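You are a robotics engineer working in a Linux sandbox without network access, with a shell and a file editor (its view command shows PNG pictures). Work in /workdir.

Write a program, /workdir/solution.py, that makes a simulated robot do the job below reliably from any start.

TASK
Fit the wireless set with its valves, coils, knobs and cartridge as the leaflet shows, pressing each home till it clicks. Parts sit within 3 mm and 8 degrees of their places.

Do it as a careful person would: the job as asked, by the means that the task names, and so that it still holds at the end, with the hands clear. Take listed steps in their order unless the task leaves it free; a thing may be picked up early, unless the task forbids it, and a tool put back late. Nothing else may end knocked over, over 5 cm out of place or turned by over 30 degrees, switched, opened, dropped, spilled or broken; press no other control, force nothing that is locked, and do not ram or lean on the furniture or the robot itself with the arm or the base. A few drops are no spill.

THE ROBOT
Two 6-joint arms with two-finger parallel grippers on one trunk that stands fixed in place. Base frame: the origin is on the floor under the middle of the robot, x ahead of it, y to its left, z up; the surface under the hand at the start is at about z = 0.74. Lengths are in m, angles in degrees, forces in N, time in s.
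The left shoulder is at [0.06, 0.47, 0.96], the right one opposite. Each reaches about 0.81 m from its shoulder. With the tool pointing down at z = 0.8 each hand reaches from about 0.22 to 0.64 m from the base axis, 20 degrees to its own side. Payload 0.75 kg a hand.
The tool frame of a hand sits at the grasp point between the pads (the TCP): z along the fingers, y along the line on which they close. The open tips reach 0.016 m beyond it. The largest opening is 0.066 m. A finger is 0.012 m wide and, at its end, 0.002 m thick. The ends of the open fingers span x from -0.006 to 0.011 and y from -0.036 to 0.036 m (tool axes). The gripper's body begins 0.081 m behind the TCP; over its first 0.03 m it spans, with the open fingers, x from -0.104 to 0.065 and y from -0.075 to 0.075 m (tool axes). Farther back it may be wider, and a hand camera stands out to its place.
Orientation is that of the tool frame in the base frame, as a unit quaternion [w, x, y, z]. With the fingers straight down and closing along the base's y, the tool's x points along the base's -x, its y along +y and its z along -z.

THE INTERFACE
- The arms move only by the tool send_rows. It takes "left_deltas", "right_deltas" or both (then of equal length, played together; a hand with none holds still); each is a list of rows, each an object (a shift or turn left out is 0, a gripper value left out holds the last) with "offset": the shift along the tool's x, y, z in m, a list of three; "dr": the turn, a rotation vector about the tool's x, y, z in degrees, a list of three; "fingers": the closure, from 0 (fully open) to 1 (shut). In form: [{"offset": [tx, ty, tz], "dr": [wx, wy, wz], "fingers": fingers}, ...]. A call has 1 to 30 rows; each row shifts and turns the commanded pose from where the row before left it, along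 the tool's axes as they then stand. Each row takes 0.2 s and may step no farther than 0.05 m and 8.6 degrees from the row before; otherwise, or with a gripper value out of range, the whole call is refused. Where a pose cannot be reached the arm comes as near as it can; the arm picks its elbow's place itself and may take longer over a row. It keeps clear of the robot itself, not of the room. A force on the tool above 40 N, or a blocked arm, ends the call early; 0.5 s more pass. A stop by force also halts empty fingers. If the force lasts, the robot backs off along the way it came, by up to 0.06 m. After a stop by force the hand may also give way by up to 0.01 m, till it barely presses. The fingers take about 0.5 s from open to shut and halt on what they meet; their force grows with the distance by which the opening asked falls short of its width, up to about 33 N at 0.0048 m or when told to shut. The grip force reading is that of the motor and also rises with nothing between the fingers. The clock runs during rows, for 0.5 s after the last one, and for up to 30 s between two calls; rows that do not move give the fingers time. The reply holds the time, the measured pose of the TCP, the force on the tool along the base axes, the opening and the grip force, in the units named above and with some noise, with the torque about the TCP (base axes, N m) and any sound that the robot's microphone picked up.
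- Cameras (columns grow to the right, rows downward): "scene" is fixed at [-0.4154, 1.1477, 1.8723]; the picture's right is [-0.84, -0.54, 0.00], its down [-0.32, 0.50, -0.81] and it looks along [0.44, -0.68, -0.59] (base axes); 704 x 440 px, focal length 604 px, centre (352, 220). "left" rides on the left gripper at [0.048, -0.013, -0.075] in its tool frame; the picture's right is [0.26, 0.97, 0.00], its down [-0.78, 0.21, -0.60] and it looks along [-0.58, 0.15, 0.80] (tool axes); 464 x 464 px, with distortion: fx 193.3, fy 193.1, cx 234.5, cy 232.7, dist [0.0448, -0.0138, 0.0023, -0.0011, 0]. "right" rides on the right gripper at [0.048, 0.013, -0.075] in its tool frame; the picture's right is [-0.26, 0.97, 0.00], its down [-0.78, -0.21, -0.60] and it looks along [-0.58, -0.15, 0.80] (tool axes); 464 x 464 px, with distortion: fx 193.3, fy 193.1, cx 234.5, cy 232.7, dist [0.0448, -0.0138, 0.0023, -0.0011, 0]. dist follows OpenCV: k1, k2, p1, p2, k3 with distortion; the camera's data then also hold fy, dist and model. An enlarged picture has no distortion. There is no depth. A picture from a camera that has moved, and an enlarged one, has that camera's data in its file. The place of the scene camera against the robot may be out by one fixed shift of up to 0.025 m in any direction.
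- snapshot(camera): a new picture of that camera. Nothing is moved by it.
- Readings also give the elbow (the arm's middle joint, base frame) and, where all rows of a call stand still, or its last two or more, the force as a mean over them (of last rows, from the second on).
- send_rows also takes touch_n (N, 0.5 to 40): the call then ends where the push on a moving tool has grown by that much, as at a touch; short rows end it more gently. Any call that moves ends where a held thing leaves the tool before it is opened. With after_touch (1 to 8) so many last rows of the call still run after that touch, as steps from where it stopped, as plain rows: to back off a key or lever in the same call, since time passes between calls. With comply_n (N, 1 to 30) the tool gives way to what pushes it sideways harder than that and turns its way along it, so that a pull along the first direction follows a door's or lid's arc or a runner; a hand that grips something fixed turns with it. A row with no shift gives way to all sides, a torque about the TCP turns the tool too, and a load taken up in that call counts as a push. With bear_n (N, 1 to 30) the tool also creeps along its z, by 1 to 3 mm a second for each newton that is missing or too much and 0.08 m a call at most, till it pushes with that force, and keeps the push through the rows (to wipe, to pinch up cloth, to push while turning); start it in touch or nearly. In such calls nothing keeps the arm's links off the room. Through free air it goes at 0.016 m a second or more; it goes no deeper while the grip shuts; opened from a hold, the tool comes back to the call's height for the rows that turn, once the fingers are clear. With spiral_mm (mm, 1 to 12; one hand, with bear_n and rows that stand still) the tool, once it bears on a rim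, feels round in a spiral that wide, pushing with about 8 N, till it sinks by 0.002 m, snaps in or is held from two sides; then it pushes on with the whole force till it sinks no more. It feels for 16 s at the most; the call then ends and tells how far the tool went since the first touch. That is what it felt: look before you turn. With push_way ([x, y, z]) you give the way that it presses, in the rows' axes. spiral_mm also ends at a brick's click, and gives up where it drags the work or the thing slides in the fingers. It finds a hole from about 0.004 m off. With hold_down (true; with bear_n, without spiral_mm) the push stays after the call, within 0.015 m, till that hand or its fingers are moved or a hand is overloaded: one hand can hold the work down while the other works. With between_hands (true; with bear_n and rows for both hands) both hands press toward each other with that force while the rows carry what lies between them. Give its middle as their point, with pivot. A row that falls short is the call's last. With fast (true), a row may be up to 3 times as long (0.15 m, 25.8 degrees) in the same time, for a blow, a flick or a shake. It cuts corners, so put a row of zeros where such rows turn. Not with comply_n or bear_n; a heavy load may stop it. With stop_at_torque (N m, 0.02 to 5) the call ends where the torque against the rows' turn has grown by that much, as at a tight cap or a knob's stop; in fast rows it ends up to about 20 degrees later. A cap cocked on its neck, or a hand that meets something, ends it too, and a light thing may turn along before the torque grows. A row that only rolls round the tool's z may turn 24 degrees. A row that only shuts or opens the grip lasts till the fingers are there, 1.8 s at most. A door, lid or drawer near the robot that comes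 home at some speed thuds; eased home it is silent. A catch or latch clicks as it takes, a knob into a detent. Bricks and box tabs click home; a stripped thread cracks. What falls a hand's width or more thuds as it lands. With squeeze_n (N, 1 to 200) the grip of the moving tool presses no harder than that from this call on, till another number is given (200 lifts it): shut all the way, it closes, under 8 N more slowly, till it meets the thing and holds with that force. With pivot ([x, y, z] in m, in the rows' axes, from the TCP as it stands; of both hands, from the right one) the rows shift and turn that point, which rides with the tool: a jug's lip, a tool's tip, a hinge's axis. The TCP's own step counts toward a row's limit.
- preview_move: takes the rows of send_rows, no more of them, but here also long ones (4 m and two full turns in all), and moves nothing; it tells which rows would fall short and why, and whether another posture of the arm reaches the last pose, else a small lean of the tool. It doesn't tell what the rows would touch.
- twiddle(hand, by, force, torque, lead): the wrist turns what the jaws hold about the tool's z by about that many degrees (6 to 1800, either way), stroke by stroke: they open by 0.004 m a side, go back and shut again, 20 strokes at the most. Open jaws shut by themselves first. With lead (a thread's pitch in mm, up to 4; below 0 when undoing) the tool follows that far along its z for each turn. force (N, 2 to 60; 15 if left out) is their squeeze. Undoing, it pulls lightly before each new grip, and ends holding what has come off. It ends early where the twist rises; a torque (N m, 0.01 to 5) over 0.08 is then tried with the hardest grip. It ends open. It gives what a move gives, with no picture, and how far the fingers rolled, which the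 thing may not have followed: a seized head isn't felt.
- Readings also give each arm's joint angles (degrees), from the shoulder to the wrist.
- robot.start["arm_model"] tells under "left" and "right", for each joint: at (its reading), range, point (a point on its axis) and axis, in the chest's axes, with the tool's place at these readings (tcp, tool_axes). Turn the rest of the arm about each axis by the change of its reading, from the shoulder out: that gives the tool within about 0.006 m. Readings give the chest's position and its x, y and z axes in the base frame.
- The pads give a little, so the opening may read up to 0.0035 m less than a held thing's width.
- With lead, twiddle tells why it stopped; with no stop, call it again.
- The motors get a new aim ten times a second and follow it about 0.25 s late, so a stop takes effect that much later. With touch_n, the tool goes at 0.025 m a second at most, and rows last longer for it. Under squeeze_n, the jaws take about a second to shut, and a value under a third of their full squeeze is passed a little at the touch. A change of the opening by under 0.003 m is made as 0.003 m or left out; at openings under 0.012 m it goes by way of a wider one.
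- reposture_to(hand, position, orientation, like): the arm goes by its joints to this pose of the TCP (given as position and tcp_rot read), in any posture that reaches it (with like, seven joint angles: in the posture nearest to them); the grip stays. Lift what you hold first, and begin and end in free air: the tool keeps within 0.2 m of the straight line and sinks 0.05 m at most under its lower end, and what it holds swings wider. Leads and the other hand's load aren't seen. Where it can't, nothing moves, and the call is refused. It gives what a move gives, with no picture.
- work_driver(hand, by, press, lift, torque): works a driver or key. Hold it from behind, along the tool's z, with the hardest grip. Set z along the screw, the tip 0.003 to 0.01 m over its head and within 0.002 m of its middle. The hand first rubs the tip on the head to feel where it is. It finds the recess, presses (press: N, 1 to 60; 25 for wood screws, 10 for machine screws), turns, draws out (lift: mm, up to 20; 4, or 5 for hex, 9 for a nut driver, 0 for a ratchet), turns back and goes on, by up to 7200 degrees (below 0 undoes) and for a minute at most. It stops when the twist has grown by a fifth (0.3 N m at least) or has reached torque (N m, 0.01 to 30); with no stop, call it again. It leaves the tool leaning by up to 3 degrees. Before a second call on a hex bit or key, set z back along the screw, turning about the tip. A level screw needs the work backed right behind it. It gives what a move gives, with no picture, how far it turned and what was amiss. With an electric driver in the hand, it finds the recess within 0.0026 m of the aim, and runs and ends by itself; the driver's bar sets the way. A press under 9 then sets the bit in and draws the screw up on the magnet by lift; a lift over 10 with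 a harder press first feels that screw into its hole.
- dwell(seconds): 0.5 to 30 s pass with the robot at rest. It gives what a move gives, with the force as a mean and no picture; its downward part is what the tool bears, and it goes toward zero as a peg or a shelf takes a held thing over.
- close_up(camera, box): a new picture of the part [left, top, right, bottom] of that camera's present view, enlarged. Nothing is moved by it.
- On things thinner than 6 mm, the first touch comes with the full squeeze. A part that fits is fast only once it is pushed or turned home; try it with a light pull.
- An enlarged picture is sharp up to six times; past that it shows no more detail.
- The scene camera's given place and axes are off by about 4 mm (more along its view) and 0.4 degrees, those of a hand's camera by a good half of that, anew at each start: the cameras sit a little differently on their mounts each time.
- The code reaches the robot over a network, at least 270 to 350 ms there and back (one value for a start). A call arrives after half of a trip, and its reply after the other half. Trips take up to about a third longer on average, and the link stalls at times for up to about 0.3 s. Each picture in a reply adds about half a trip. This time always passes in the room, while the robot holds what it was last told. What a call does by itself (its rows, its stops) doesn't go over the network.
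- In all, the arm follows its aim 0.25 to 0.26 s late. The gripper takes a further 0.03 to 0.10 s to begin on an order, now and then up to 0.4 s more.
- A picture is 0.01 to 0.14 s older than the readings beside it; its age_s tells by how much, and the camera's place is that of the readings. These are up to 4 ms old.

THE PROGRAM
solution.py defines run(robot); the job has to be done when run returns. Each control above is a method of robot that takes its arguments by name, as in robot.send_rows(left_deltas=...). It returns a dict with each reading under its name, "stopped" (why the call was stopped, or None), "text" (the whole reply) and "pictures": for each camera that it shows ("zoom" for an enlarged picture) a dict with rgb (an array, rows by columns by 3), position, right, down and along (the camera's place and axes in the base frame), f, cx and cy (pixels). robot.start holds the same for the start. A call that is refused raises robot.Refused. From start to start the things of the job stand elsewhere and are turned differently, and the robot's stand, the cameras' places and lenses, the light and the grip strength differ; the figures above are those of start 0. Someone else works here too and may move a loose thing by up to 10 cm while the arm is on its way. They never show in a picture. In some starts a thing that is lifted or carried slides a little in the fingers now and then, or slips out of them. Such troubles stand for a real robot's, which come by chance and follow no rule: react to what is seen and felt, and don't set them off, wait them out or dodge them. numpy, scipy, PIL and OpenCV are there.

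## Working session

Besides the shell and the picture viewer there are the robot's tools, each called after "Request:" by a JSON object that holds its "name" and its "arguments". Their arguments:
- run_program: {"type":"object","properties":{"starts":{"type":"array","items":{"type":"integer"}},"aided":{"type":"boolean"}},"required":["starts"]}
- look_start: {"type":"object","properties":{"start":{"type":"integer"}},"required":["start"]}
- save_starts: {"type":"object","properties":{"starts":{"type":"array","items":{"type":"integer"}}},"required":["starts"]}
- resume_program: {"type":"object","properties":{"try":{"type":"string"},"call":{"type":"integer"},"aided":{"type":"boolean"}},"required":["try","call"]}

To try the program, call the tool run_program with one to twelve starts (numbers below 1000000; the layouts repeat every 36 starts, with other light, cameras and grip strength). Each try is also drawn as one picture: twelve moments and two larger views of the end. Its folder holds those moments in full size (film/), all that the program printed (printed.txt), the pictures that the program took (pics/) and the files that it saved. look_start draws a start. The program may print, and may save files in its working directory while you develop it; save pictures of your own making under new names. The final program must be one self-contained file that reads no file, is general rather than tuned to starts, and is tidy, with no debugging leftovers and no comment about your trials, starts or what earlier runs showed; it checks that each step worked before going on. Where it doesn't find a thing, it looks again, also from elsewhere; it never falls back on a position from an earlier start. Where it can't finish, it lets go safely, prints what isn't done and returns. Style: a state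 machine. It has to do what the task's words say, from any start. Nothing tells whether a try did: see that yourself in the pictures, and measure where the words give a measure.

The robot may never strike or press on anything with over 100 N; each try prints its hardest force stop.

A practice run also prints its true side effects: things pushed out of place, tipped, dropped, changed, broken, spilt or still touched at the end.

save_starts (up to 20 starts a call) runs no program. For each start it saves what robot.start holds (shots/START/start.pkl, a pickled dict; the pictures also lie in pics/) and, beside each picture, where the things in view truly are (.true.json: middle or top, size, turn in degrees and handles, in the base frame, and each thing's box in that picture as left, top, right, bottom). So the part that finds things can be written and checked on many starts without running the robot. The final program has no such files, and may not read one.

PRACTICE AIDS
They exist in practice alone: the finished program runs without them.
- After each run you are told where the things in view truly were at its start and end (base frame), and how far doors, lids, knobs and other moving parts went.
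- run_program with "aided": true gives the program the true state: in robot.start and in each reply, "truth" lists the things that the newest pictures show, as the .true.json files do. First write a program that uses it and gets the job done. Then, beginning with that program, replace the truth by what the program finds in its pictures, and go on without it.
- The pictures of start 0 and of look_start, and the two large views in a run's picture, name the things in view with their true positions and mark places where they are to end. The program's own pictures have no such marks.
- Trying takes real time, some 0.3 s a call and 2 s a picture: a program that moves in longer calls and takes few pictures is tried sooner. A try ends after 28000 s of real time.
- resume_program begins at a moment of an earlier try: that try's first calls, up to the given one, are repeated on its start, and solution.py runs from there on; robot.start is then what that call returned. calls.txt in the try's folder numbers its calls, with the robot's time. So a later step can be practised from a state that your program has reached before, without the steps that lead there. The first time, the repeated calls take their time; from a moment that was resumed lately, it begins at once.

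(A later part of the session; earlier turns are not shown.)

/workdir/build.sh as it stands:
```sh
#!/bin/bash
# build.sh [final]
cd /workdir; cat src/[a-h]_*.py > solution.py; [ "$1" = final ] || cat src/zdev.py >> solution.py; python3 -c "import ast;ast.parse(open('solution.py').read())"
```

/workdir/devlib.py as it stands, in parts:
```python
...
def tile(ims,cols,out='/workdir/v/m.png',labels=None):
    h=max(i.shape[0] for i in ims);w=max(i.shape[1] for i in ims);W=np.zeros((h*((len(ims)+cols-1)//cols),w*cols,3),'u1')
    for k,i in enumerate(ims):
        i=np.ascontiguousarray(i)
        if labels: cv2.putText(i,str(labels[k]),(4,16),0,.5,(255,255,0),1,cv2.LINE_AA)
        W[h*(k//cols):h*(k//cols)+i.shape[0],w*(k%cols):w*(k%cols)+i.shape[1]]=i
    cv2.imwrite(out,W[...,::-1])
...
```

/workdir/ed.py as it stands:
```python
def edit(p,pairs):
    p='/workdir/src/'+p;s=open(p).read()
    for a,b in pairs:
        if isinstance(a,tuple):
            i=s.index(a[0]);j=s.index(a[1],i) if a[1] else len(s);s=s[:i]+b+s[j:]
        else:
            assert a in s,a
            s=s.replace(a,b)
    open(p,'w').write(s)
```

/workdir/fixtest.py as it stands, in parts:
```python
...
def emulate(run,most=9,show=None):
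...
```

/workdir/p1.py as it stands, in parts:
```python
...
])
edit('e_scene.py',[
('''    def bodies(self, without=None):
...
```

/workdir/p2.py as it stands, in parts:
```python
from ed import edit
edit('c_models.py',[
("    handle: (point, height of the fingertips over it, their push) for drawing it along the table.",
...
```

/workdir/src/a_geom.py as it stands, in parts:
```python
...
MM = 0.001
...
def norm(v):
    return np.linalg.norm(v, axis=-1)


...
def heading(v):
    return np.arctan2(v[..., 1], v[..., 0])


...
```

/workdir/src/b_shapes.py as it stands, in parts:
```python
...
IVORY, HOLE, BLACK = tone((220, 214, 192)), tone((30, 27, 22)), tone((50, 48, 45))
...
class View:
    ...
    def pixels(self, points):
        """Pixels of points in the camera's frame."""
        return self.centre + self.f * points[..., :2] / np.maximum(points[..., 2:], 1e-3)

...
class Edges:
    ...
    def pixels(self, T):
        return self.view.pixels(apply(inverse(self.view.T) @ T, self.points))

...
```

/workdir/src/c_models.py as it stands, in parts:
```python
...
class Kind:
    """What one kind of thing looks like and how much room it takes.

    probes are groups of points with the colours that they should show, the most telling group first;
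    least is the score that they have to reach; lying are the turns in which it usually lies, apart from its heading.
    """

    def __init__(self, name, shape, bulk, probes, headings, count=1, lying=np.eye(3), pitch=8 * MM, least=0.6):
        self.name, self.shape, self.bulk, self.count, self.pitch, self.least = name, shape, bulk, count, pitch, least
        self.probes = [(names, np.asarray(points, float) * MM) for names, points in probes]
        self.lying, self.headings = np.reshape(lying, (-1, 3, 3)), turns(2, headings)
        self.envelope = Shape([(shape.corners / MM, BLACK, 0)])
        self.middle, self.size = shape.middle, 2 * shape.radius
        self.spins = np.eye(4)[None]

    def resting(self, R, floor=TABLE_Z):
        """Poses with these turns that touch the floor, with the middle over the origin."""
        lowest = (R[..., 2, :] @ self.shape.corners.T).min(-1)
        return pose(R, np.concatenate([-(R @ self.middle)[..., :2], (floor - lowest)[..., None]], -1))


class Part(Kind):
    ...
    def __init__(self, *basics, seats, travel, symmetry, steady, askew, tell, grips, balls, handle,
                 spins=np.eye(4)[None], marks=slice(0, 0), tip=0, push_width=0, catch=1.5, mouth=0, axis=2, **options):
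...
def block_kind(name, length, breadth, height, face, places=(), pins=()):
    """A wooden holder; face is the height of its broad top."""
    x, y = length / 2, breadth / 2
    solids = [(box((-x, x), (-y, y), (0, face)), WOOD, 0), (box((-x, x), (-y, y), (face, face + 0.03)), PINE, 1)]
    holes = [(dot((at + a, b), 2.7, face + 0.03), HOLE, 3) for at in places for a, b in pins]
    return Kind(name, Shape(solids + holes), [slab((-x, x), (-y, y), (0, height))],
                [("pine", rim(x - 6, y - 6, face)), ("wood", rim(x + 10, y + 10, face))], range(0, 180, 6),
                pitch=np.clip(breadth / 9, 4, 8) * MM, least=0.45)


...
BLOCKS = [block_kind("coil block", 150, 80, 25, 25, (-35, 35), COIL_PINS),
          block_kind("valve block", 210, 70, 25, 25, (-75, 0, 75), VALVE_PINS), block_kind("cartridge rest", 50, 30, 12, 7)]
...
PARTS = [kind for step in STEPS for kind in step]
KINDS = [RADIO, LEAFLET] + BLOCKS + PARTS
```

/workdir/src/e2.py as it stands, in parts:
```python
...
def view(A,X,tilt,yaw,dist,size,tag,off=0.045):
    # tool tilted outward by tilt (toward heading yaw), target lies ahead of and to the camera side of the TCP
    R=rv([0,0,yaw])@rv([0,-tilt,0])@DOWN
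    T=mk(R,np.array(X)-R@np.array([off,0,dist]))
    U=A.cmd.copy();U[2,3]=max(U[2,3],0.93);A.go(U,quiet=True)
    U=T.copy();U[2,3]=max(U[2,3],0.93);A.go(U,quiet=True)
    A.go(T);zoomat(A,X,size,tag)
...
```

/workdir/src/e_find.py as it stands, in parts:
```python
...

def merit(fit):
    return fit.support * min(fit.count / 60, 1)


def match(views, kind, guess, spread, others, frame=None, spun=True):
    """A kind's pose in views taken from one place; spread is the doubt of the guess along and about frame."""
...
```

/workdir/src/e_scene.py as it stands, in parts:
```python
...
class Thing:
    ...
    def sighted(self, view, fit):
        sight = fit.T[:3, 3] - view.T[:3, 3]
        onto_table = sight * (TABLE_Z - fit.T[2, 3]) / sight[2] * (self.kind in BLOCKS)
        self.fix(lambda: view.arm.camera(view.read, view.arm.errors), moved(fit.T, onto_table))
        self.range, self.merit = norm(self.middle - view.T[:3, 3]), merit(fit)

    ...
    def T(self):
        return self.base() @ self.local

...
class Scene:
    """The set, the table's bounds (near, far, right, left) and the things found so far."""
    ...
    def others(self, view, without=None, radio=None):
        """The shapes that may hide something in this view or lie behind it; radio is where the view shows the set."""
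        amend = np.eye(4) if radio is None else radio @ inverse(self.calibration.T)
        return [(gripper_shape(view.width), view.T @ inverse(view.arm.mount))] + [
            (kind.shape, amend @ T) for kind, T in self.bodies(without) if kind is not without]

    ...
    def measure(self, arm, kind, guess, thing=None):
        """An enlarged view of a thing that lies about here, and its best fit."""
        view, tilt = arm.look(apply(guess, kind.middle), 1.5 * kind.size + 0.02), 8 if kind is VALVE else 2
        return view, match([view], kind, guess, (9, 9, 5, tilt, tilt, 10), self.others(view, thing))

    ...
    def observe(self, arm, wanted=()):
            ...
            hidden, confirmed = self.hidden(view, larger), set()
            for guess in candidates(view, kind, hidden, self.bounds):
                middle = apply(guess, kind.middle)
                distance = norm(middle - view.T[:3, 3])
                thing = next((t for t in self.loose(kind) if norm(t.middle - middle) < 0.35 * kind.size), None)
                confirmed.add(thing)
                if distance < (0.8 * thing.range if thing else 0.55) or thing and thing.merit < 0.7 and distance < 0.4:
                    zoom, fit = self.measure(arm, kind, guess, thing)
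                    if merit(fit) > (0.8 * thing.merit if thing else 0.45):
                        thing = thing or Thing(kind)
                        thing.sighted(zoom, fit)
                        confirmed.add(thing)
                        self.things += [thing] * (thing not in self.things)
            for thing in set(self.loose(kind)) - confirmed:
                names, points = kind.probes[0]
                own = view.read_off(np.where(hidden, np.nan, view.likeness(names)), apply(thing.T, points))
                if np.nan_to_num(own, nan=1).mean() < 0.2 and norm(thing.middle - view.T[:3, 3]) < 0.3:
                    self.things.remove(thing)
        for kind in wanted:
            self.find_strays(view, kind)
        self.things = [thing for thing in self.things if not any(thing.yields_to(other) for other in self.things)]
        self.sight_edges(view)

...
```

View /workdir/v/m.png

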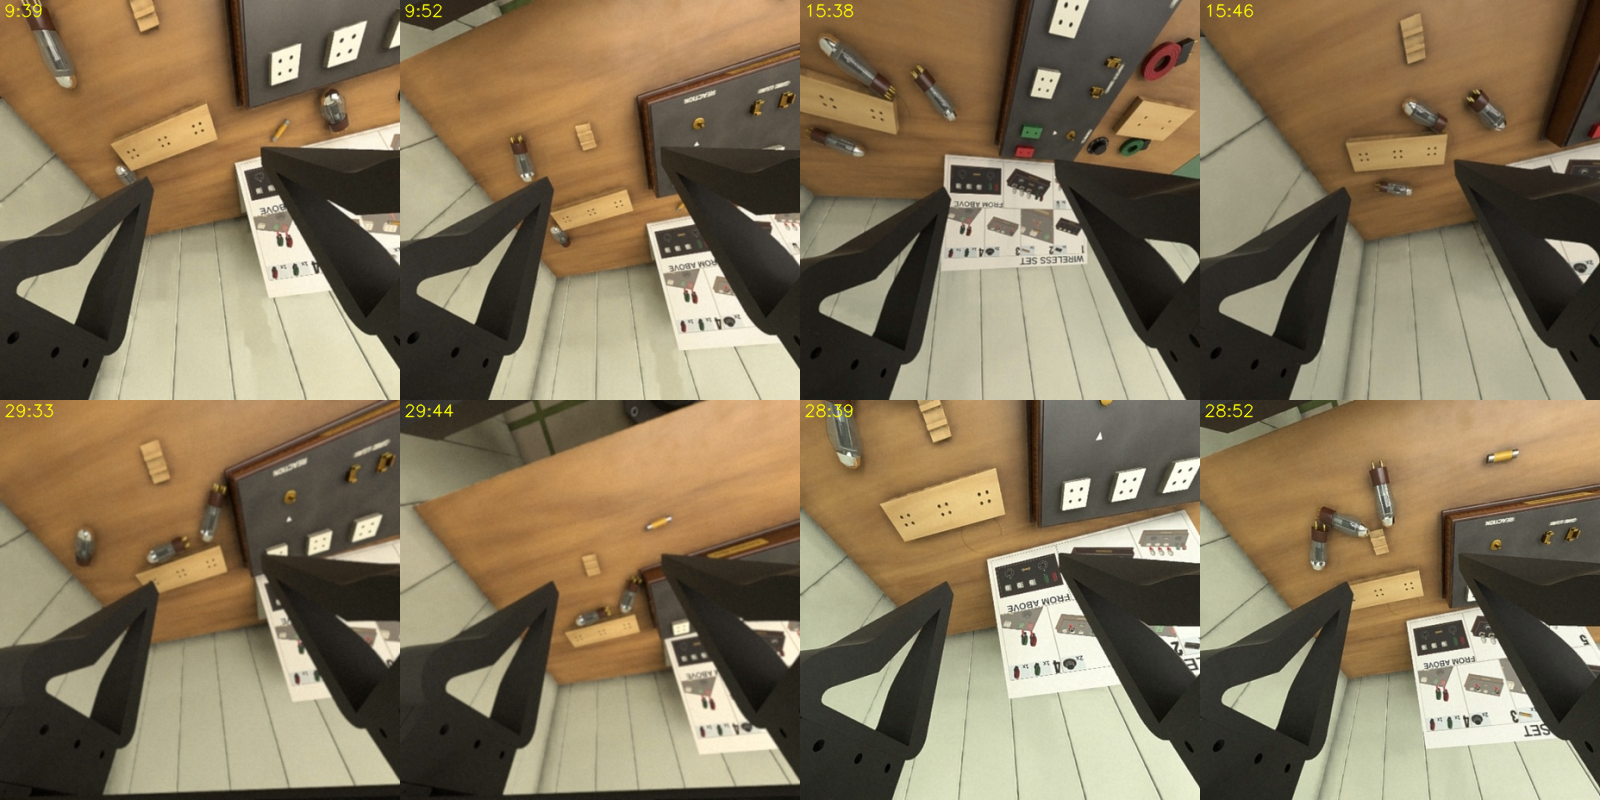

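```bash
cd /workdir; python3 - <<'E'
from ed import edit
edit('e_scene.py',[("""        return view, match([view], kind, guess, (9, 9, 5, tilt, tilt, 10), self.others(view, thing))""",
"""        ignored = [other for other in self.things if other is thing or kind in BLOCKS and other.kind in BLOCKS]
        return view, match([view], kind, guess, (9, 9, 5, tilt, tilt, 10), self.others(view, ignored))""")])
E
cat > fix3.py <<'E'
from fixtest import *
devlib.KINDS[:]=KINDS[:5];ims=[];L=[]
_m=Scene.measure
def m(self,arm,kind,guess,thing=None):
    v,f=_m(self,arm,kind,guess,thing)
    if kind in BLOCKS[:2] and merit(f)>.4 and f.T[1,3]<-.3:
        im=v.rgb.copy()
        e=f.edges[0]
        for p,ok in zip(e.pixels(f.T),f.met): cv2.circle(im,tuple(np.rint(p).astype(int)),1,(0,255,255) if ok else (255,0,255),-1)
        ims.append(im);L.append('%s %d %s %.2f z%.0f'%(run[9:],v.n,kind.name[:4],merit(f),f.T[2,3]/MM))
    return v,f
Scene.measure=m
for run in sys.argv[1:]: emulate(run)
tile(ims[:15],5,labels=L)
E
python3 fix3.py 038_start9 038_start15 040_start29
```

```text
(no output)
```

View /workdir/v/m.png

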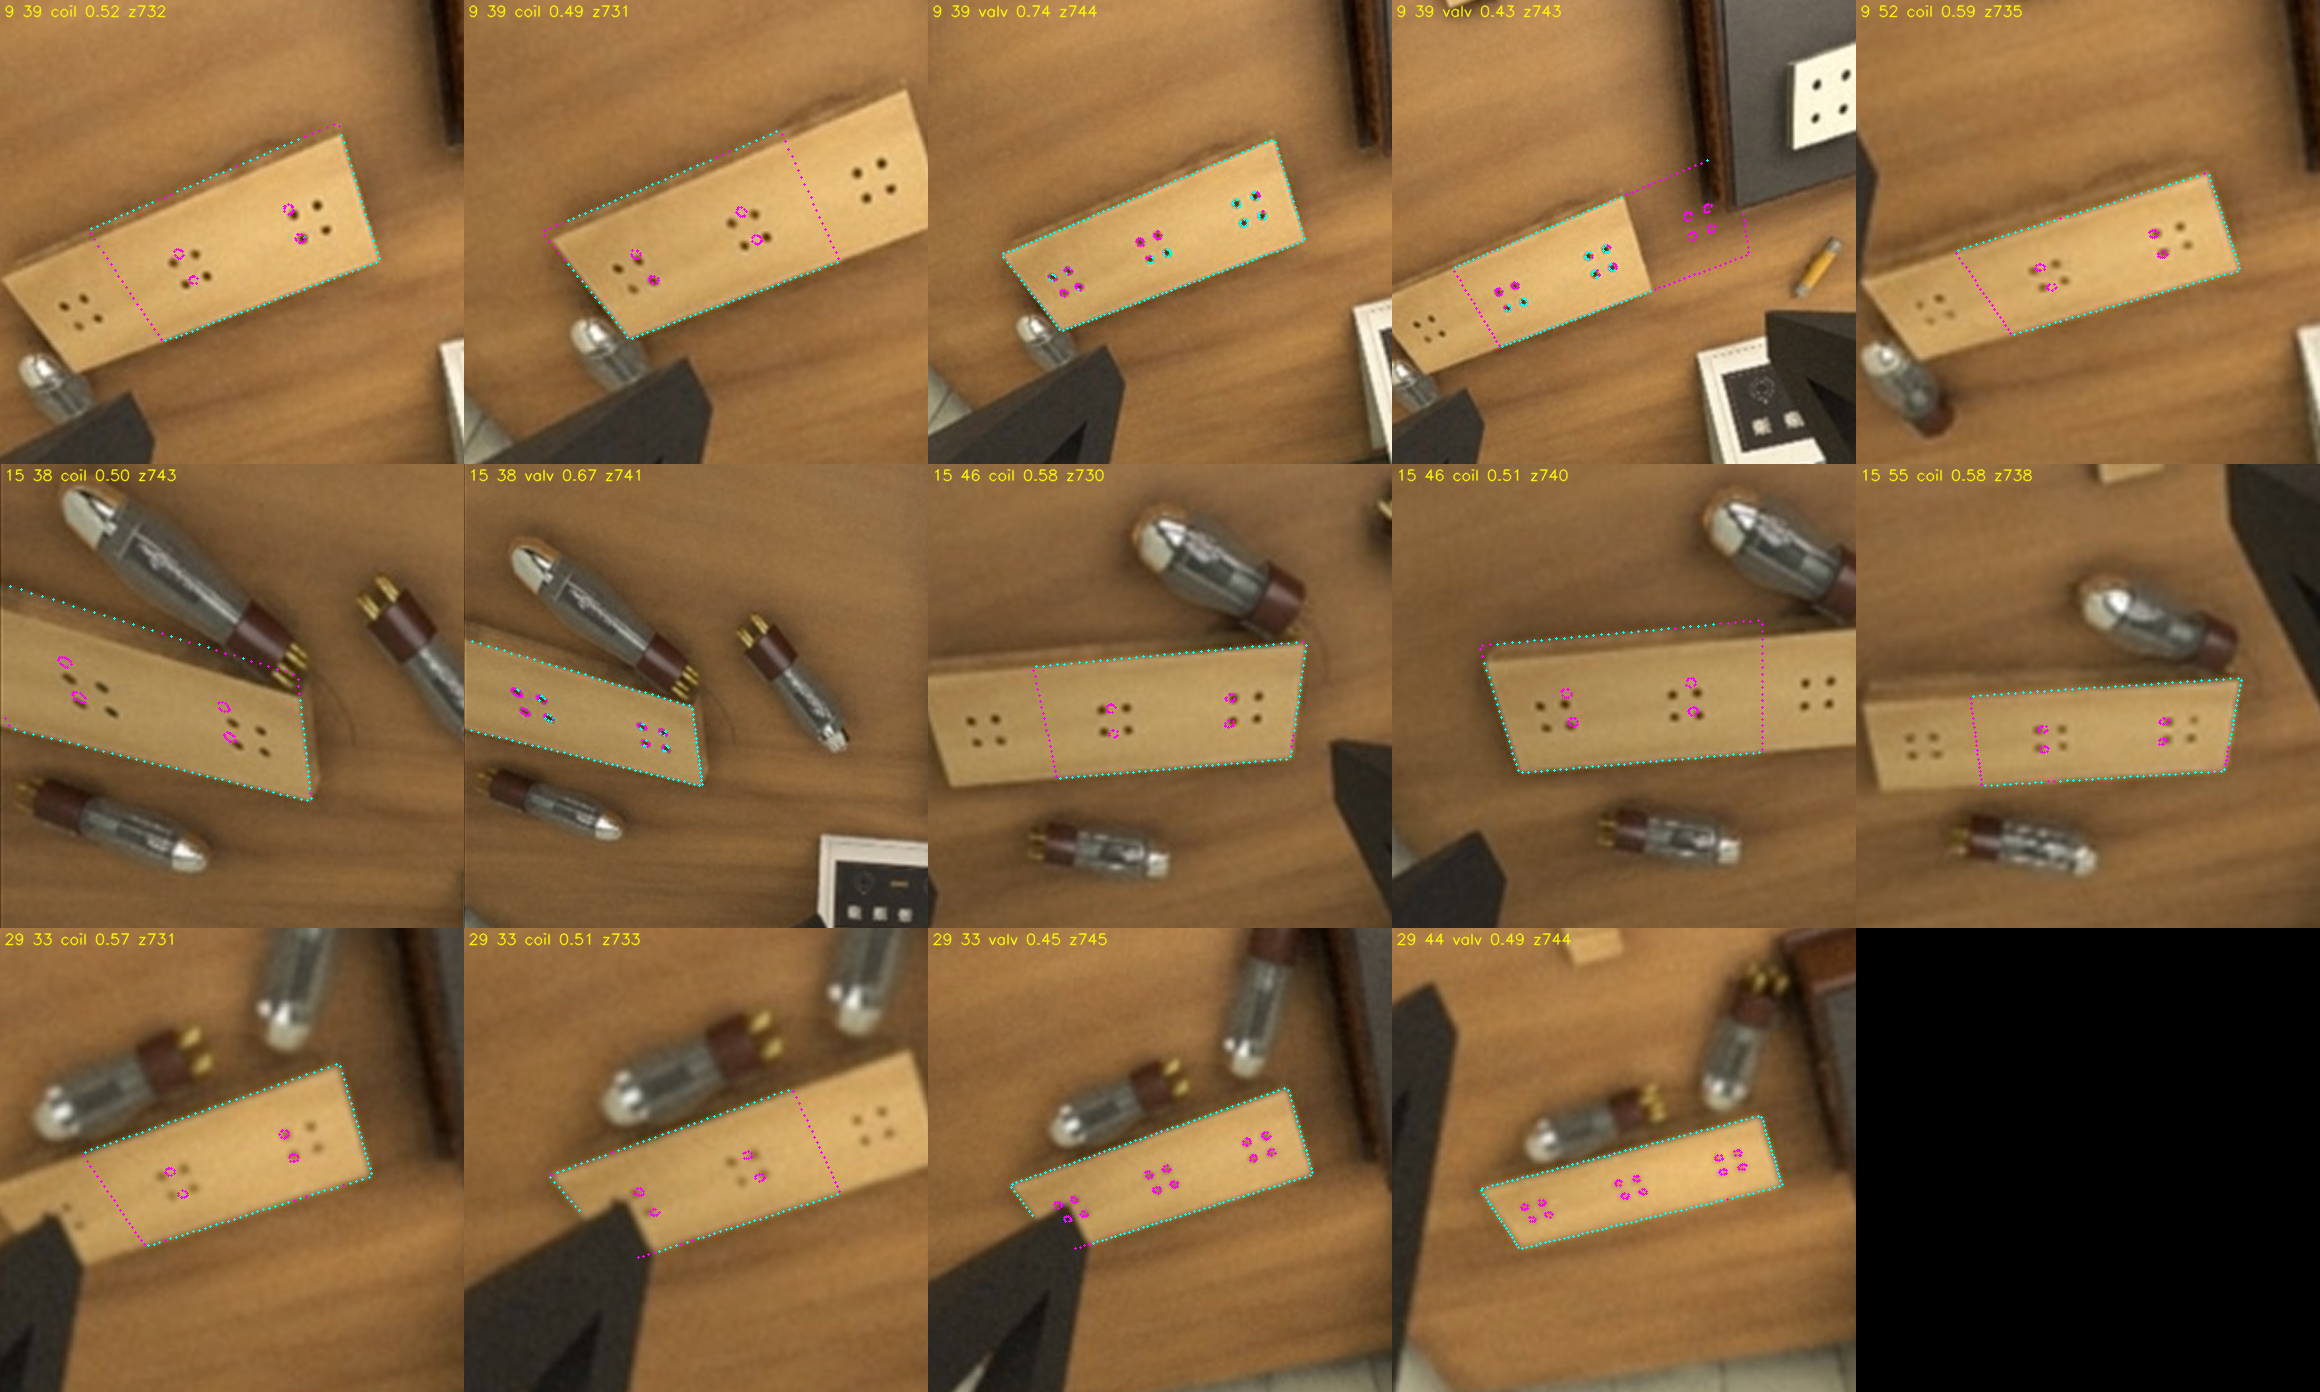

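```bash
cd /workdir; python3 - <<'E'
from ed import edit
edit('c_models.py',[("face + 0.03), HOLE, 3)","face + 0.03), HOLE, 1)"),
("""    least is the score that they have to reach; lying are the turns in which it usually lies, apart from its heading.""",
"""    least is the score that they have to reach; enough is how many samples of its outline make a full match.
    lying are the turns in which it usually lies, apart from its heading; pitch is the step of the search for it."""),
("""    def __init__(self, name, shape, bulk, probes, headings, count=1, lying=np.eye(3), pitch=8 * MM, least=0.6):
        self.name, self.shape, self.bulk, self.count, self.pitch, self.least = name, shape, bulk, count, pitch, least
""","""    def __init__(self, name, shape, bulk, probes, headings,
                 count=1, lying=np.eye(3), pitch=8 * MM, least=0.6, enough=60):
        self.name, self.shape, self.bulk, self.count = name, shape, bulk, count
        self.pitch, self.least, self.enough = pitch, least, enough
"""),
("pitch=np.clip(breadth / 9, 4, 8) * MM, least=0.45)","pitch=np.clip(breadth / 9, 4, 8) * MM, least=0.45, enough=np.clip(length, 60, 150))")])
edit('e_find.py',[("""def merit(fit):
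    return fit.support * min(fit.count / 60, 1)""","""def merit(fit, enough=60):
    return fit.support * min(fit.count / enough, 1)""")])
edit('e_scene.py',[("norm(self.middle - view.T[:3, 3]), merit(fit)","norm(self.middle - view.T[:3, 3]), merit(fit, self.kind.enough)"),
("if merit(fit) > (0.8 * thing.merit if thing else 0.45):","if merit(fit, kind.enough) > (0.8 * thing.merit if thing else 0.45):"),
("""                if np.nan_to_num(own, nan=1).mean() < 0.2 and norm(thing.middle - view.T[:3, 3]) < 0.3:
""","""                faded = np.nan_to_num(own, nan=1).mean() < 0.2 and norm(thing.middle - view.T[:3, 3]) < 0.3
                if faded and (kind in PARTS or merit(self.measure(arm, kind, thing.T, thing)[1]) < 0.5):
""")])
E
(python3 fixtest.py 038 039_start1 039_start20 > /tmp/a.txt 2>&1 &  python3 fixtest.py 040 039_start21 039_start22 039_start23 > /tmp/b.txt 2>&1; wait); cat /tmp/a.txt /tmp/b.txt
```

```text
038_start2    lea:(80 -8)/0.74           coi:24/0.76                val:(54 -48)/0.75          car:--                     41
038_start4    lea:21/0.82                coi:19/1.00                val:12/0.99                car:10/0.91                44
038_start5    lea:(75 -12)/0.82          coi:5/0.82                 val:4/1.00                 car:2/0.78                 42
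038_start9    lea:(76 -13)/0.87          coi:7/0.97                 val:13/0.87                car:11/0.55                43
038_start10   lea:13/0.85                coi:8/0.71                 val:7/1.00                 car:6/0.77                 43
038_start15   lea:(81 -1)/0.84           coi:2/0.98                 val:7/0.65                 car:6/0.67                 39
039_start14   lea:3/0.87                 coi:2/1.00                 val:4/0.99                 car:5/0.69                 42
039_start16   lea:(75 -10)/0.66          coi:6/0.99                 val:2/0.94                 car:1/0.47                 42
039_start18   lea:10/0.86                coi:8/0.71                 val:6/1.00                 car:6/0.82                 36
039_start19   lea:13/0.83                coi:9/0.63                 val:9/1.00                 car:8/0.80                 37
039_start20   lea:5/0.85                 coi:4/0.90                 val:2/1.00                 car:2/0.87                 42
039_start21   lea:(82 -0)/0.81           coi:10/0.98                val:(54 -44)/1.00          car:5/0.97                 44
039_start22   lea:(76 -8)/0.79           coi:7/1.00                 val:(57 -40)/0.99          car:9/0.81                 42
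039_start23   lea:23/0.92                coi:40/0.96                val:13/1.00                car:12/0.79                49
040_start25   lea:(76 -17)/0.91          coi:9/0.71                 val:5/1.00                 car:3/0.86                 49
040_start26   lea:(75 -10)/0.79          coi:11/0.64                val:(55 -49)/0.83          car:7/0.62                 44
040_start27   lea:10/0.80                coi:5/1.00                 val:8/0.89                 car:8/0.88                 41
040_start28   lea:10/0.89                coi:12/0.97                val:5/0.99                 car:4/0.85                 49
040_start29   lea:(80 -8)/0.88           coi:5/0.92                 val:(64 -47)/0.60          car:--                     43
040_start30   lea:5/0.86                 coi:5/0.86                 val:2/1.00                 car:2/0.88                 47
040_start31   lea:4/0.78                 coi:2/1.00                 val:7/0.99                 car:5/0.93                 41
040_start32   lea:(76 -8)/0.87           coi:7/0.88                 val:10/1.00                car:8/0.72                 43
040_start33   lea:12/0.80                coi:10/0.99                val:9/0.99                 car:8/0.81                 44
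040_start34   lea:(80 -5)/0.80           coi:5/1.00                 val:8/0.89                 car:--                     44
```

```bash
cd /workdir; python3 fix2.py 038_start2:r 040_start29:r 040_start34:r; V=1 python3 fixtest.py 038_start2 040_start29 040_start34 | grep rest
```

```text
038_start2:r [ 0.431 -0.446  0.746] dict_keys(['name', 'centre', 'size', 'yaw', 'tilt', 'foot_top_z'])
  view 4 d 0.53 best 0.56 [0.  0.4] [0.03, 0.42] cands [527, 489]
  view 24 d 0.37 best 0.62 [1. 1.] [0.48, 0.8] cands [6, 25]
  view 38 d 0.40 best 0.51 [1. 1.] [0.33, 0.79] cands [270, 290]
  view 49 d 0.24 best 0.57 [0.   0.35] [0.0, 0.37] cands []
040_start29:r [ 0.43  -0.446  0.746] dict_keys(['name', 'centre', 'size', 'yaw', 'tilt', 'foot_top_z'])
  view 21 d 0.53 best 0.48 [0.35 0.45] [0.07, 0.66] cands [436, 412]
  view 33 d 0.37 best 0.80 [1. 1.] [0.69, 0.92] cands [6, 15]
  view 44 d 0.40 best 0.56 [1. 1.] [0.34, 0.91] cands [276, 325]
  view 49 d 0.24 best 0.57 [0.  0.4] [0.0, 0.47] cands [296, 306]
040_start34:r [ 0.43  -0.346  0.746] dict_keys(['name', 'centre', 'size', 'yaw', 'tilt', 'foot_top_z'])
  view 39 d 0.47 best 0.56 [0.   0.35] [0.0, 0.31] cands [536, 562]
  view 57 d 0.36 best 0.75 [1.   0.65] [0.78, 0.85] cands [8, 36]
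  view 69 d 0.39 best 0.66 [1. 1.] [0.46, 0.93] cands [4, 175]
  view 75 d 0.21 best 0.58 [0.  0.4] [0.0, 0.51] cands [176, 156]
    0 cartridge rest [550. 138. 743.] 0.21 19
    0 cartridge rest [611. 259. 744.] 0.12 11
    2 cartridge rest [380. 377. 744.] 0.00 0
    4 cartridge rest [259.  53. 744.] 0.00 0
    4 cartridge rest [259.  13. 744.] 0.00 0
    15 cartridge rest [ 556. -405.  745.] 0.27 23
    15 cartridge rest [ 567. -417.  742.] 0.33 28
    24 cartridge rest [ 427. -448.  746.] 0.39 33
    24 cartridge rest [ 439. -448.  744.] 0.36 29
    38 cartridge rest [ 251. -243.  744.] 0.00 0
    38 cartridge rest [ 212. -235.  742.] 0.00 0
    0 cartridge rest [253.  65. 744.] 0.29 24
    0 cartridge rest [253.  90. 744.] 0.29 24
    10 cartridge rest [389. 350. 744.] 0.00 0
    10 cartridge rest [377. 402. 744.] 0.00 0
    21 cartridge rest [252. -42. 744.] 0.21 18
    21 cartridge rest [252. -66. 744.] 0.19 16
    25 cartridge rest [ 654. -390.  742.] 0.34 30
    25 cartridge rest [ 651. -439.  743.] 0.03 2
    33 cartridge rest [ 435. -444.  746.] 0.40 34
    33 cartridge rest [ 417. -442.  744.] 0.02 2
    44 cartridge rest [ 256. -231.  744.] 0.03 2
    44 cartridge rest [ 276. -159.  744.] 0.01 1
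    49 cartridge rest [ 320. -170.  744.] 0.00 0
    49 cartridge rest [ 276. -176.  749.] 0.20 9
    13 cartridge rest [ 533. -222.  743.] 0.49 41
    13 cartridge rest [ 508. -224.  743.] 0.51 42
    22 cartridge rest [390. 453. 744.] 0.00 0
    22 cartridge rest [374. 433. 744.] 0.00 0
    29 cartridge rest [277. 469. 744.] 0.00 0
    29 cartridge rest [278. 520. 749.] 0.19 14
    39 cartridge rest [265. 165. 744.] 0.00 0
    39 cartridge rest [241. 184. 743.] 0.03 1
    47 cartridge rest [422. 233. 744.] 0.00 0
    47 cartridge rest [418. 189. 744.] 0.00 0
    57 cartridge rest [ 423. -345.  746.] 0.56 41
    57 cartridge rest [ 391. -344.  743.] 0.59 20
    69 cartridge rest [ 423. -347.  745.] 0.56 47
    69 cartridge rest [ 250. -295.  744.] 0.07 5
    75 cartridge rest [ 243. -335.  745.] 0.27 23
    75 cartridge rest [ 254. -344.  748.] 0.19 15
```

View /workdir/v/m.png

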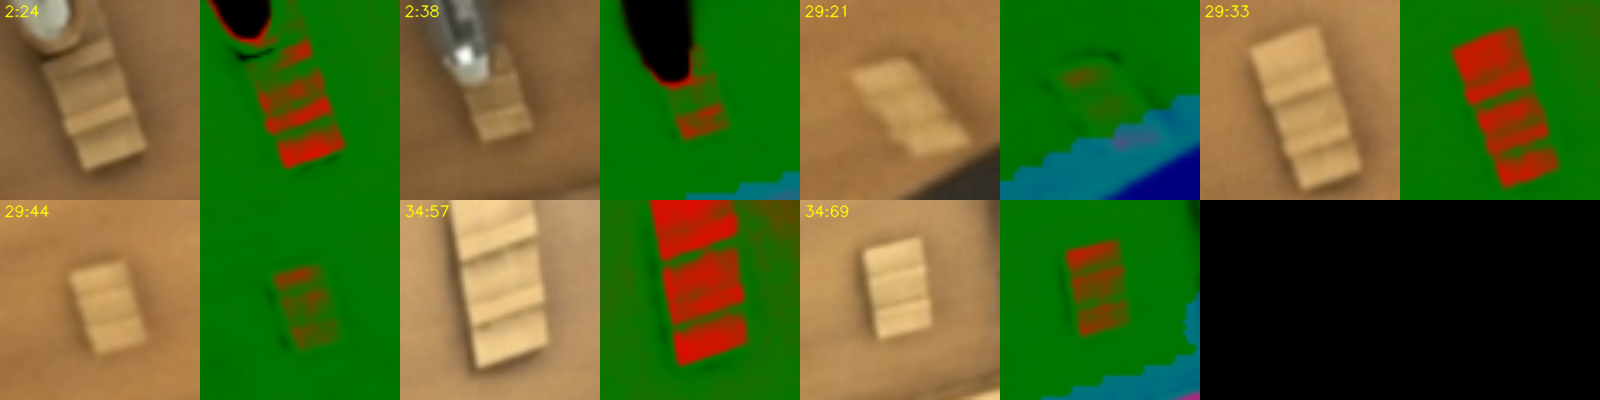

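```bash
cd /workdir; ./build.sh; python3 -m pyflakes solution.py 2>&1 | head; cat sm.py; cat known.py | head -30; df -h /workdir | tail -1; du -sh runs
```

```text
python3.13: No module named pyflakes
#!/usr/bin/env python3
import sys,glob,re
for d in sorted(glob.glob('/workdir/runs/%s_*'%sys.argv[1]),key=lambda s:int(s.split('start')[1])):
    o=[];n=0;last=''
    for l in open(d+'/trace.txt'):
        w=l.split()
        if not w: continue
        if w[0]=='MOVE': t=('>' if 'transfer' in l else '~' if 'drag' in l else '')+w[1][0].upper()+re.search('left|right',l).group()[0]; o.append(' '+t)
        elif w[0]=='ENTRY': o.append('e')
        elif w[0]=='PRESSED': o.append('*' if 'True' in l else 'p')
        elif w[0]=='STATE' and w[1] in('push_home','search','relocate','inspect','lay_down','drag'): o.append({'push_home':'P','search':'S','relocate':'L','inspect':' I','lay_down':'_','drag':'~'}[w[1]])
        elif w[0]=='CHECK':
            v=re.findall(r'-?\d+\.\d*',l.split('[')[1].split(']')[0]);m=float(l.split('merit')[1].split()[0])
            if m<.5 or abs(float(v[2]))>3 or 'False' in l: o.append('(z%s m%.2f%s)'%(v[2],m,'' if 'True' in l else ' no'))
        elif w[0]=='TROUBLE': o.append(' !'+re.sub('the | commanded.*|stopped in row','',l[8:].strip())[:70]+'!')
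        elif w[0]=='reply' and('thud' in l or 'pop' in l): o.append('[%s]'%('thud' if 'thud' in l else 'pop'))
        elif w[0]=='cpu': o.append(' cpu%.0f'%float(w[1]))
    s=re.sub(r'(.)\1{3,}',lambda m:'%s×%d'%(m.group(1),len(m.group(0))),''.join(o));s=re.sub(r'(( ![^!]*!)\2{2,})',lambda m:'%s×%d'%(m.group(2),len(m.group(1))//len(m.group(2))),s)
    print(d.split('/')[-1],s,'|',open(d+'/printed.txt').read().strip().replace('\n',' / ')[-600:])
from devlib import *
import sys
for d in sorted(sum([glob.glob('runs/%s_*'%a) for a in sys.argv[1:]],[]),key=lambda s:(s[5:8],int(s.split('start')[1]))):
    n=int(d.split('start')[1]);P=pickle.load(open(d+'/plans.pkl','rb'));tr=truth(n);o=[]
    for which in (0,-1):
        s=''
        for name in('cartridge rest','coil block','valve block','leaflet'):
            t=[np.array(t['centre']) for t in tr if t['name']==name];K={k.name:k for k in KINDS}[name]
            f=[apply(T,K.middle) for nm,T,_ in P[which]['things'] if nm==name]
            s+=' %s:'%name[:3]+(','.join('%.0f'%(norm((p-t[0])[:2])/MM) if t else '?' for p in f) or '--')
        o.append(s)
    print(d[5:],' |'.join(o))
/dev/vda        252G   12G   70G  15% /
9.9G	runs
```

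Request:
{"name": "run_program", "arguments": {"starts": [35,23,5,27,38,65]}}

```text
start 35: the program ran to its end; ended at 1136 s after 812 calls; force stops 0; side effects: none; picture: runs/041_start35/film.png
truly, at the start (base frame, m): wireless set middle [0.348, -0.143, 0.782], turned 92.0 degrees; radio valve middle [0.53, -0.22, 0.758], turned 136.0 degrees; radio valve middle [0.382, -0.45, 0.761], turned 6.0 degrees; radio valve middle [0.469, -0.62, 0.758], turned 113.0 degrees; red coil middle [0.574, -0.15, 0.749], turned -172.0 degrees; green coil middle [0.428, 0.312, 0.749], turned 158.0 degrees; tuning knob middle [0.592, 0.235, 0.751], turned 14.0 degrees; tuning knob middle [0.331, 0.139, 0.751], turned -167.0 degrees; yellow cartridge middle [0.295, -0.473, 0.746], turned -102.0 degrees; cartridge rest middle [0.361, -0.41, 0.746], turned -68.0 degrees; valve block middle [0.49, -0.481, 0.752], turned -90.0 degrees; coil block middle [0.455, 0.203, 0.752], turned -100.0 degrees
truly, at the end (base frame, m): wireless set middle [0.348, -0.143, 0.782], turned 92.0 degrees; radio valve middle [0.299, -0.165, 0.857], turned 2.0 degrees; radio valve middle [0.291, -0.015, 0.858], turned -88.0 degrees; radio valve middle [0.296, -0.091, 0.857], turned -178.0 degrees; red coil middle [0.31, -0.297, 0.847], turned -87.0 degrees; green coil middle [0.307, -0.248, 0.847], turned 94.0 degrees; tuning knob middle [0.388, -0.037, 0.821], turned -88.0 degrees; tuning knob middle [0.397, -0.246, 0.821], turned -67.0 degrees; yellow cartridge middle [0.393, -0.141, 0.816], turned -88.0 degrees; cartridge rest middle [0.361, -0.41, 0.746], turned -68.0 degrees; valve block middle [0.49, -0.481, 0.752], turned -90.0 degrees

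start 23: the program ran to its end; ended at 1182 s after 779 calls; force stops 0; side effects: none; picture: runs/041_start23/film.png
truly, at the start (base frame, m): wireless set middle [0.459, -0.055, 0.782], turned 84.0 degrees; radio valve middle [0.318, -0.306, 0.758], turned 118.0 degrees; radio valve middle [0.318, -0.375, 0.758], turned 175.0 degrees; radio valve middle [0.704, -0.456, 0.758], turned -41.0 degrees; red coil middle [0.489, 0.395, 0.749], turned -139.0 degrees; green coil middle [0.561, 0.374, 0.749], turned -4.0 degrees; tuning knob middle [0.303, 0.23, 0.751], turned -83.0 degrees; tuning knob middle [0.344, 0.333, 0.751], turned 130.0 degrees; yellow cartridge middle [0.637, -0.525, 0.746], turned -69.0 degrees; cartridge rest middle [0.38, -0.346, 0.746], turned -90.0 degrees; valve block middle [0.49, -0.381, 0.752], turned -90.0 degrees; coil block middle [0.495, 0.264, 0.752], turned -90.0 degrees; leaflet middle [0.731, -0.106, 0.873], turned -96.0 degrees
truly, at the end (base frame, m): wireless set middle [0.459, -0.055, 0.782], turned 84.0 degrees; radio valve middle [0.422, 0.079, 0.857], turned 174.0 degrees; radio valve middle [0.416, 0.004, 0.857], turned 174.0 degrees; radio valve middle [0.408, -0.07, 0.857], turned 174.0 degrees; red coil middle [0.399, -0.202, 0.847], turned 83.0 degrees; green coil middle [0.404, -0.153, 0.847], turned 85.0 degrees; tuning knob middle [0.493, -0.164, 0.821], turned -27.0 degrees; tuning knob middle [0.514, 0.045, 0.821], turned -32.0 degrees; yellow cartridge middle [0.504, -0.059, 0.816], turned 84.0 degrees; cartridge rest middle [0.38, -0.346, 0.746], turned -90.0 degrees; valve block middle [0.49, -0.381, 0.752], turned -90.0 degrees

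start 5: the program ran to its end; ended at 650 s after 464 calls; force stops 0; side effects: none; picture: runs/041_start5/film.png
truly, at the start (base frame, m): wireless set middle [0.416, -0.092, 0.782], turned 176.0 degrees; radio valve middle [0.292, -0.288, 0.758], turned 115.0 degrees; radio valve middle [0.414, -0.381, 0.758], turned -27.0 degrees; radio valve middle [0.405, -0.527, 0.757], turned -166.0 degrees; red coil middle [0.378, 0.34, 0.749], turned -97.0 degrees; green coil middle [0.509, 0.244, 0.749], turned -3.0 degrees; tuning knob middle [0.325, 0.196, 0.751], turned -54.0 degrees; tuning knob middle [0.567, 0.138, 0.751], turned 108.0 degrees; yellow cartridge middle [0.554, -0.381, 0.746], turned -115.0 degrees; coil block middle [0.427, 0.194, 0.752], turned -88.0 degrees; cartridge rest middle [0.374, -0.345, 0.746], turned -93.0 degrees; valve block middle [0.473, -0.419, 0.752], turned -88.0 degrees
truly, at the end (base frame, m): wireless set middle [0.416, -0.092, 0.782], turned 176.0 degrees; radio valve middle [0.292, -0.288, 0.758], turned 115.0 degrees; radio valve middle [0.413, -0.381, 0.758], turned -26.0 degrees; radio valve middle [0.405, -0.527, 0.757], turned -166.0 degrees; red coil middle [0.565, -0.148, 0.847], turned 176.0 degrees; green coil middle [0.509, 0.244, 0.749], turned -3.0 degrees; tuning knob middle [0.315, -0.04, 0.821], turned -84.0 degrees; tuning knob middle [0.524, -0.055, 0.821], turned 47.0 degrees; yellow cartridge middle [0.419, -0.048, 0.816], turned -4.0 degrees; cartridge rest middle [0.374, -0.345, 0.746], turned -93.0 degrees; valve block middle [0.472, -0.419, 0.752], turned -88.0 degrees
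Giving up: no way to fit the green coil.
Not done: a green coil is not pressed home.
Not done: a valve is not pressed home.
Not done: a valve is not pressed home.
Not done: a valve is not pressed home.

start 27: the program ran to its end; ended at 1093 s after 779 calls; force stops 0; side effects: none; picture: runs/041_start27/film.png
truly, at the start (base frame, m): wireless set middle [0.39, -0.046, 0.782], turned -90.0 degrees; radio valve middle [0.563, -0.262, 0.758], turned -57.0 degrees; radio valve middle [0.369, -0.368, 0.758], turned 17.0 degrees; radio valve middle [0.407, -0.539, 0.758], turned 84.0 degrees; red coil middle [0.232, 0.001, 0.749], turned -118.0 degrees; green coil middle [0.304, 0.407, 0.749], turned 71.0 degrees; tuning knob middle [0.229, 0.185, 0.751], turned -106.0 degrees; tuning knob middle [0.316, 0.34, 0.751], turned -72.0 degrees; yellow cartridge middle [0.34, -0.427, 0.746], turned -23.0 degrees; cartridge rest middle [0.33, -0.346, 0.746], turned -90.0 degrees; valve block middle [0.426, -0.381, 0.752], turned -93.0 degrees; coil block middle [0.445, 0.264, 0.752], turned -90.0 degrees; leaflet middle [0.703, -0.013, 0.873], turned -89.0 degrees
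truly, at the end (base frame, m): wireless set middle [0.39, -0.046, 0.782], turned -90.0 degrees; radio valve middle [0.44, -0.101, 0.857], turned 0.0 degrees; radio valve middle [0.44, -0.178, 0.858], turned 180.0 degrees; radio valve middle [0.44, -0.026, 0.857], turned 180.0 degrees; red coil middle [0.435, 0.106, 0.847], turned 88.0 degrees; green coil middle [0.435, 0.057, 0.847], turned 90.0 degrees; tuning knob middle [0.345, -0.151, 0.821], turned -47.0 degrees; tuning knob middle [0.345, 0.059, 0.821], turned -151.0 degrees; yellow cartridge middle [0.345, -0.045, 0.816], turned 90.0 degrees; valve block middle [0.426, -0.381, 0.752], turned -94.0 degrees; cartridge rest middle [0.315, -0.336, 0.746], turned -89.0 degrees

start 38: the program ran to its end; ended at 1104 s after 795 calls; force stops 0; side effects: none; picture: runs/041_start38/film.png
truly, at the start (base frame, m): wireless set middle [0.49, -0.154, 0.782], turned 177.0 degrees; radio valve middle [0.367, -0.448, 0.758], turned 111.0 degrees; radio valve middle [0.331, -0.389, 0.758], turned 71.0 degrees; radio valve middle [0.432, -0.327, 0.758], turned -180.0 degrees; red coil middle [0.347, 0.101, 0.749], turned -141.0 degrees; green coil middle [0.616, -0.011, 0.749], turned -110.0 degrees; tuning knob middle [0.31, 0.24, 0.751], turned -35.0 degrees; tuning knob middle [0.451, 0.088, 0.751], turned -104.0 degrees; yellow cartridge middle [0.57, -0.333, 0.746], turned 108.0 degrees; coil block middle [0.545, 0.164, 0.752], turned -90.0 degrees; cartridge rest middle [0.431, -0.446, 0.746], turned -90.0 degrees; valve block middle [0.54, -0.481, 0.752], turned -90.0 degrees
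truly, at the end (base frame, m): wireless set middle [0.49, -0.154, 0.782], turned 177.0 degrees; radio valve middle [0.358, -0.198, 0.857], turned 177.0 degrees; radio valve middle [0.432, -0.201, 0.857], turned 177.0 degrees; radio valve middle [0.507, -0.205, 0.857], turned -93.0 degrees; red coil middle [0.64, -0.206, 0.847], turned 177.0 degrees; green coil middle [0.591, -0.204, 0.847], turned 176.0 degrees; tuning knob middle [0.387, -0.103, 0.821], turned -112.0 degrees; tuning knob middle [0.597, -0.114, 0.821], turned -153.0 degrees; yellow cartridge middle [0.492, -0.109, 0.816], turned 177.0 degrees; cartridge rest middle [0.431, -0.446, 0.746], turned -90.0 degrees; valve block middle [0.54, -0.481, 0.752], turned -90.0 degrees

start 65: the program ran to its end; ended at 1199 s after 859 calls; force stops 0; side effects: none; picture: runs/041_start65/film.png
truly, at the start (base frame, m): wireless set middle [0.555, -0.143, 0.782], turned -85.0 degrees; radio valve middle [0.521, -0.653, 0.758], turned -118.0 degrees; radio valve middle [0.572, -0.484, 0.758], turned 169.0 degrees; radio valve middle [0.529, -0.373, 0.758], turned 80.0 degrees; red coil middle [0.645, 0.222, 0.749], turned -112.0 degrees; green coil middle [0.44, 0.183, 0.749], turned -14.0 degrees; tuning knob middle [0.368, 0.081, 0.751], turned -153.0 degrees; tuning knob middle [0.409, 0.273, 0.751], turned 60.0 degrees; yellow cartridge middle [0.378, -0.291, 0.746], turned 98.0 degrees; coil block middle [0.573, 0.164, 0.752], turned -84.0 degrees
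truly, at the end (base frame, m): wireless set middle [0.555, -0.143, 0.782], turned -85.0 degrees; radio valve middle [0.608, -0.193, 0.857], turned -175.0 degrees; radio valve middle [0.615, -0.269, 0.857], turned -175.0 degrees; red coil middle [0.586, 0.012, 0.847], turned 96.0 degrees; green coil middle [0.591, -0.037, 0.847], turned -85.0 degrees; tuning knob middle [0.519, -0.252, 0.821], turned 124.0 degrees; tuning knob middle [0.501, -0.042, 0.821], turned -40.0 degrees; yellow cartridge middle [0.51, -0.148, 0.816], turned -85.0 degrees; cartridge rest middle [0.43, -0.446, 0.746], turned -90.0 degrees; wooden key middle [0.395, 0.643, 0.747], turned -85.0 degrees
```

```bash
cd /workdir; ./sm.py 041; sed -i 's/tr=truth(n);/tr=truth(n%36);/' known.py; python3 known.py 041; grep -n "planner\|MOVE\|TROUBLE" runs/041_start5/trace.txt | head -40; cat plantest.py | head -40
```

```text
041_start5  CrS Cre* Klep* Klepp* >Rl_ >Rr_ Rrep* !no way to fit green coil!×39 cpu125 | Giving up: no way to fit the green coil. / Not done: a green coil is not pressed home. / Not done: a valve is not pressed home. / Not done: a valve is not pressed home. / Not done: a valve is not pressed home.
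041_start23  Creppp(z1.6 m0.87 no)P(z4.4 m0.82 no) >Kl_ Klepp* Krepp* Rl_ Rlepp* Gle* Vreepp* Vrepp* Vreepp* I cpu116 | 
041_start27  Crepp(z2.9 m0.90 no)P(z1.6 m0.54 no) Klep* Kleppp* Glep* >Rl_ Rleepp* >Vr !valve has moved! >Vr Vrepp* Vreep* ~Vr~S Vrepp* I(z4.5 m0.60)(z3.5 m0.52) cpu144 | 
041_start35  Crep* Kreppp* Klep* >Rr_ Gleep×4* Rrepp* >Vr_ Vreepp* Vreeep*(z3.9 m0.55) Vreepp* I(z2.7 m0.33) cpu133 | 
041_start38  Cre* Krep* Klepp* Rreep* ~Gl~S >Gl_ Grep* Vreepp*(z2.5 m0.23) Vreppeepp* Vreepp* I(z0.8 m0.49) cpu125 | 
041_start65  Crep* Kl Klepp* Krepp* ~Rl~S >Rl_ >Gl_ Gre* Rleep* >Vr_ Vreep* Vreep* Vreepepepp* I cpu147 | 
041_start5  car:3 coi:2 val:2 lea:? | car:5 coi:2 val:4 lea:?
041_start23  car:8 coi:16 val:7 lea:10 | car:8 coi:16 val:7 lea:12
041_start27  car:7 coi:5 val:8 lea:10 | car:-- coi:5 val:9 lea:10
041_start35  car:6 coi:1 val:8 lea:? | car:6 coi:4 val:8 lea:?
041_start38  car:7 coi:9 val:? lea:? | car:7 coi:9 val:? lea:?
041_start65  car:4 coi:5 val:? lea:? | car:2 coi:4 val:? lea:?
162:  planner 0
163:MOVE cartridge right 1.6 [ 551.7 -384.3  741.6] 
184:  planner 1
185:MOVE cartridge right 0.4 [ 510.7 -296.9  744.7] 
198:  planner 2
238:  planner 3
239:MOVE knob left 0.7 [564.  135.2 751. ] 
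253:  planner 4
296:  planner 5
297:MOVE knob left 0.0 [325.3 194.1 752.4] 
309:  planner 6
356:  planner 7
357:MOVE red coil left 6.8 [379.4 338.2 751.9] transfer
369:  planner 8
390:  planner 9
391:MOVE red coil right 2.6 [279.3 187.  748.4] transfer
400:  planner 10
421:  planner 11
422:MOVE red coil right 0.0 [ 610.8 -411.7  748.8] 
433:  planner 12
478:  planner 13
479:TROUBLE no way to fit the green coil
482:  planner 14
483:TROUBLE no way to fit the green coil
486:  planner 15
487:TROUBLE no way to fit the green coil
490:  planner 16
491:TROUBLE no way to fit the green coil
494:  planner 17
495:TROUBLE no way to fit the green coil
498:  planner 18
499:TROUBLE no way to fit the green coil
502:  planner 19
503:TROUBLE no way to fit the green coil
506:  planner 20
507:TROUBLE no way to fit the green coil
510:  planner 21
511:TROUBLE no way to fit the green coil
514:  planner 22
515:TROUBLE no way to fit the green coil
from devlib import *
import time
NM={'radio valve':VALVE,'tuning knob':KNOB,'yellow cartridge':CARTRIDGE,**{k.name:k for k in PARTS+BLOCKS}}
def world(n,rng):
    class Rb: start=pickle.load(open(f'shots/{n%36}/start.pkl','rb'))
    arms=[Arm(Rb,s) for s in('left','right')];sc=Scene(arms);sc.bounds=np.array([.2,.85,-.7,.48]);TR=truth(n)
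    def add(kind,T): t=Thing(kind);t.fix(lambda:np.eye(4),T);sc.things.append(t)
    for t in TR:
        c=np.array(t['centre'])
        if t['name']=='wireless set': sc.calibration.places=[np.r_[c[:2],t['yaw']*DEG]]
        elif 'leaflet' in t['name']: add(LEAFLET,pose(rot(2,(t['yaw']+90)*DEG),[c[0],c[1],.74])@shift(-.096))
        elif t['name'] in NM and NM[t['name']] in BLOCKS: add(NM[t['name']],pose(rot(2,(t['yaw']+(90 if 'rest' in t['name'] else 0))*DEG),[c[0],c[1],.74]))
    for t in TR:
        k=NM.get(t['name']);c=np.array(t['centre'])
        if k in PARTS:
            room=sc.room();best=None
            for _ in range(20):
                h=(t['yaw']*DEG if k is not VALVE else rng.uniform(0,7));T=moved(k.resting(rot(2,h)@k.lying[0]@(rot(2,rng.uniform(0,7)) if k is VALVE else np.eye(3))),c*(1,1,0))
                g=room.gaps(apply(T,k.shape.corners)).min()
                if best is None or g>best[0]: best=(g,T)
                if g>0: break
            add(k,best[1]);sc.bounds[2]=min(sc.bounds[2],apply(best[1],k.shape.corners)[:,1].min()-.01)
    return arms,sc
if __name__=='__main__':
  rng=np.random.default_rng(0)
  for n in map(int,sys.argv[1:]) if len(sys.argv)>1 else range(36):
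    arms,sc=world(n,rng);o=[];t0=time.time()
    for step in STEPS:
        for _ in range(10):
            things=[t for k in step for t in sc.loose(k)];seats=[s for s in sc.seats if s.kind in step and not s.thing]
            if not things or not seats: break
            try: m=Planner(sc,arms,things,seats).next_move()
            except Trouble as e: o.append('FAIL '+str(e));break
            if isinstance(m,Drag): o.append('~%s%s%.0f:%.1f'%(m.thing.kind.name[0].upper(),m.arm.side[0],norm(m.way)*1e3,m.cost));m.thing.fix(lambda:np.eye(4),moved(m.thing.T,m.way));continue
            lean=np.arccos(-m.grip[2,2])/DEG
            (m.cost>3) and o.append('%s%s%s%d:%.1f'%('>' if m.spot is not None else '',m.thing.kind.name[0].upper(),m.arm.side[0],round(lean),m.cost))
            if m.spot is not None: m.thing.fix(lambda:np.eye(4),m.spot)
            else: m.thing.fix(lambda:np.eye(4),sc.place_of(m.seat));m.thing.seat=m.seat;m.seat.thing=m.thing
    print(n,*o,'%.0fs'%(time.time()-t0))
```

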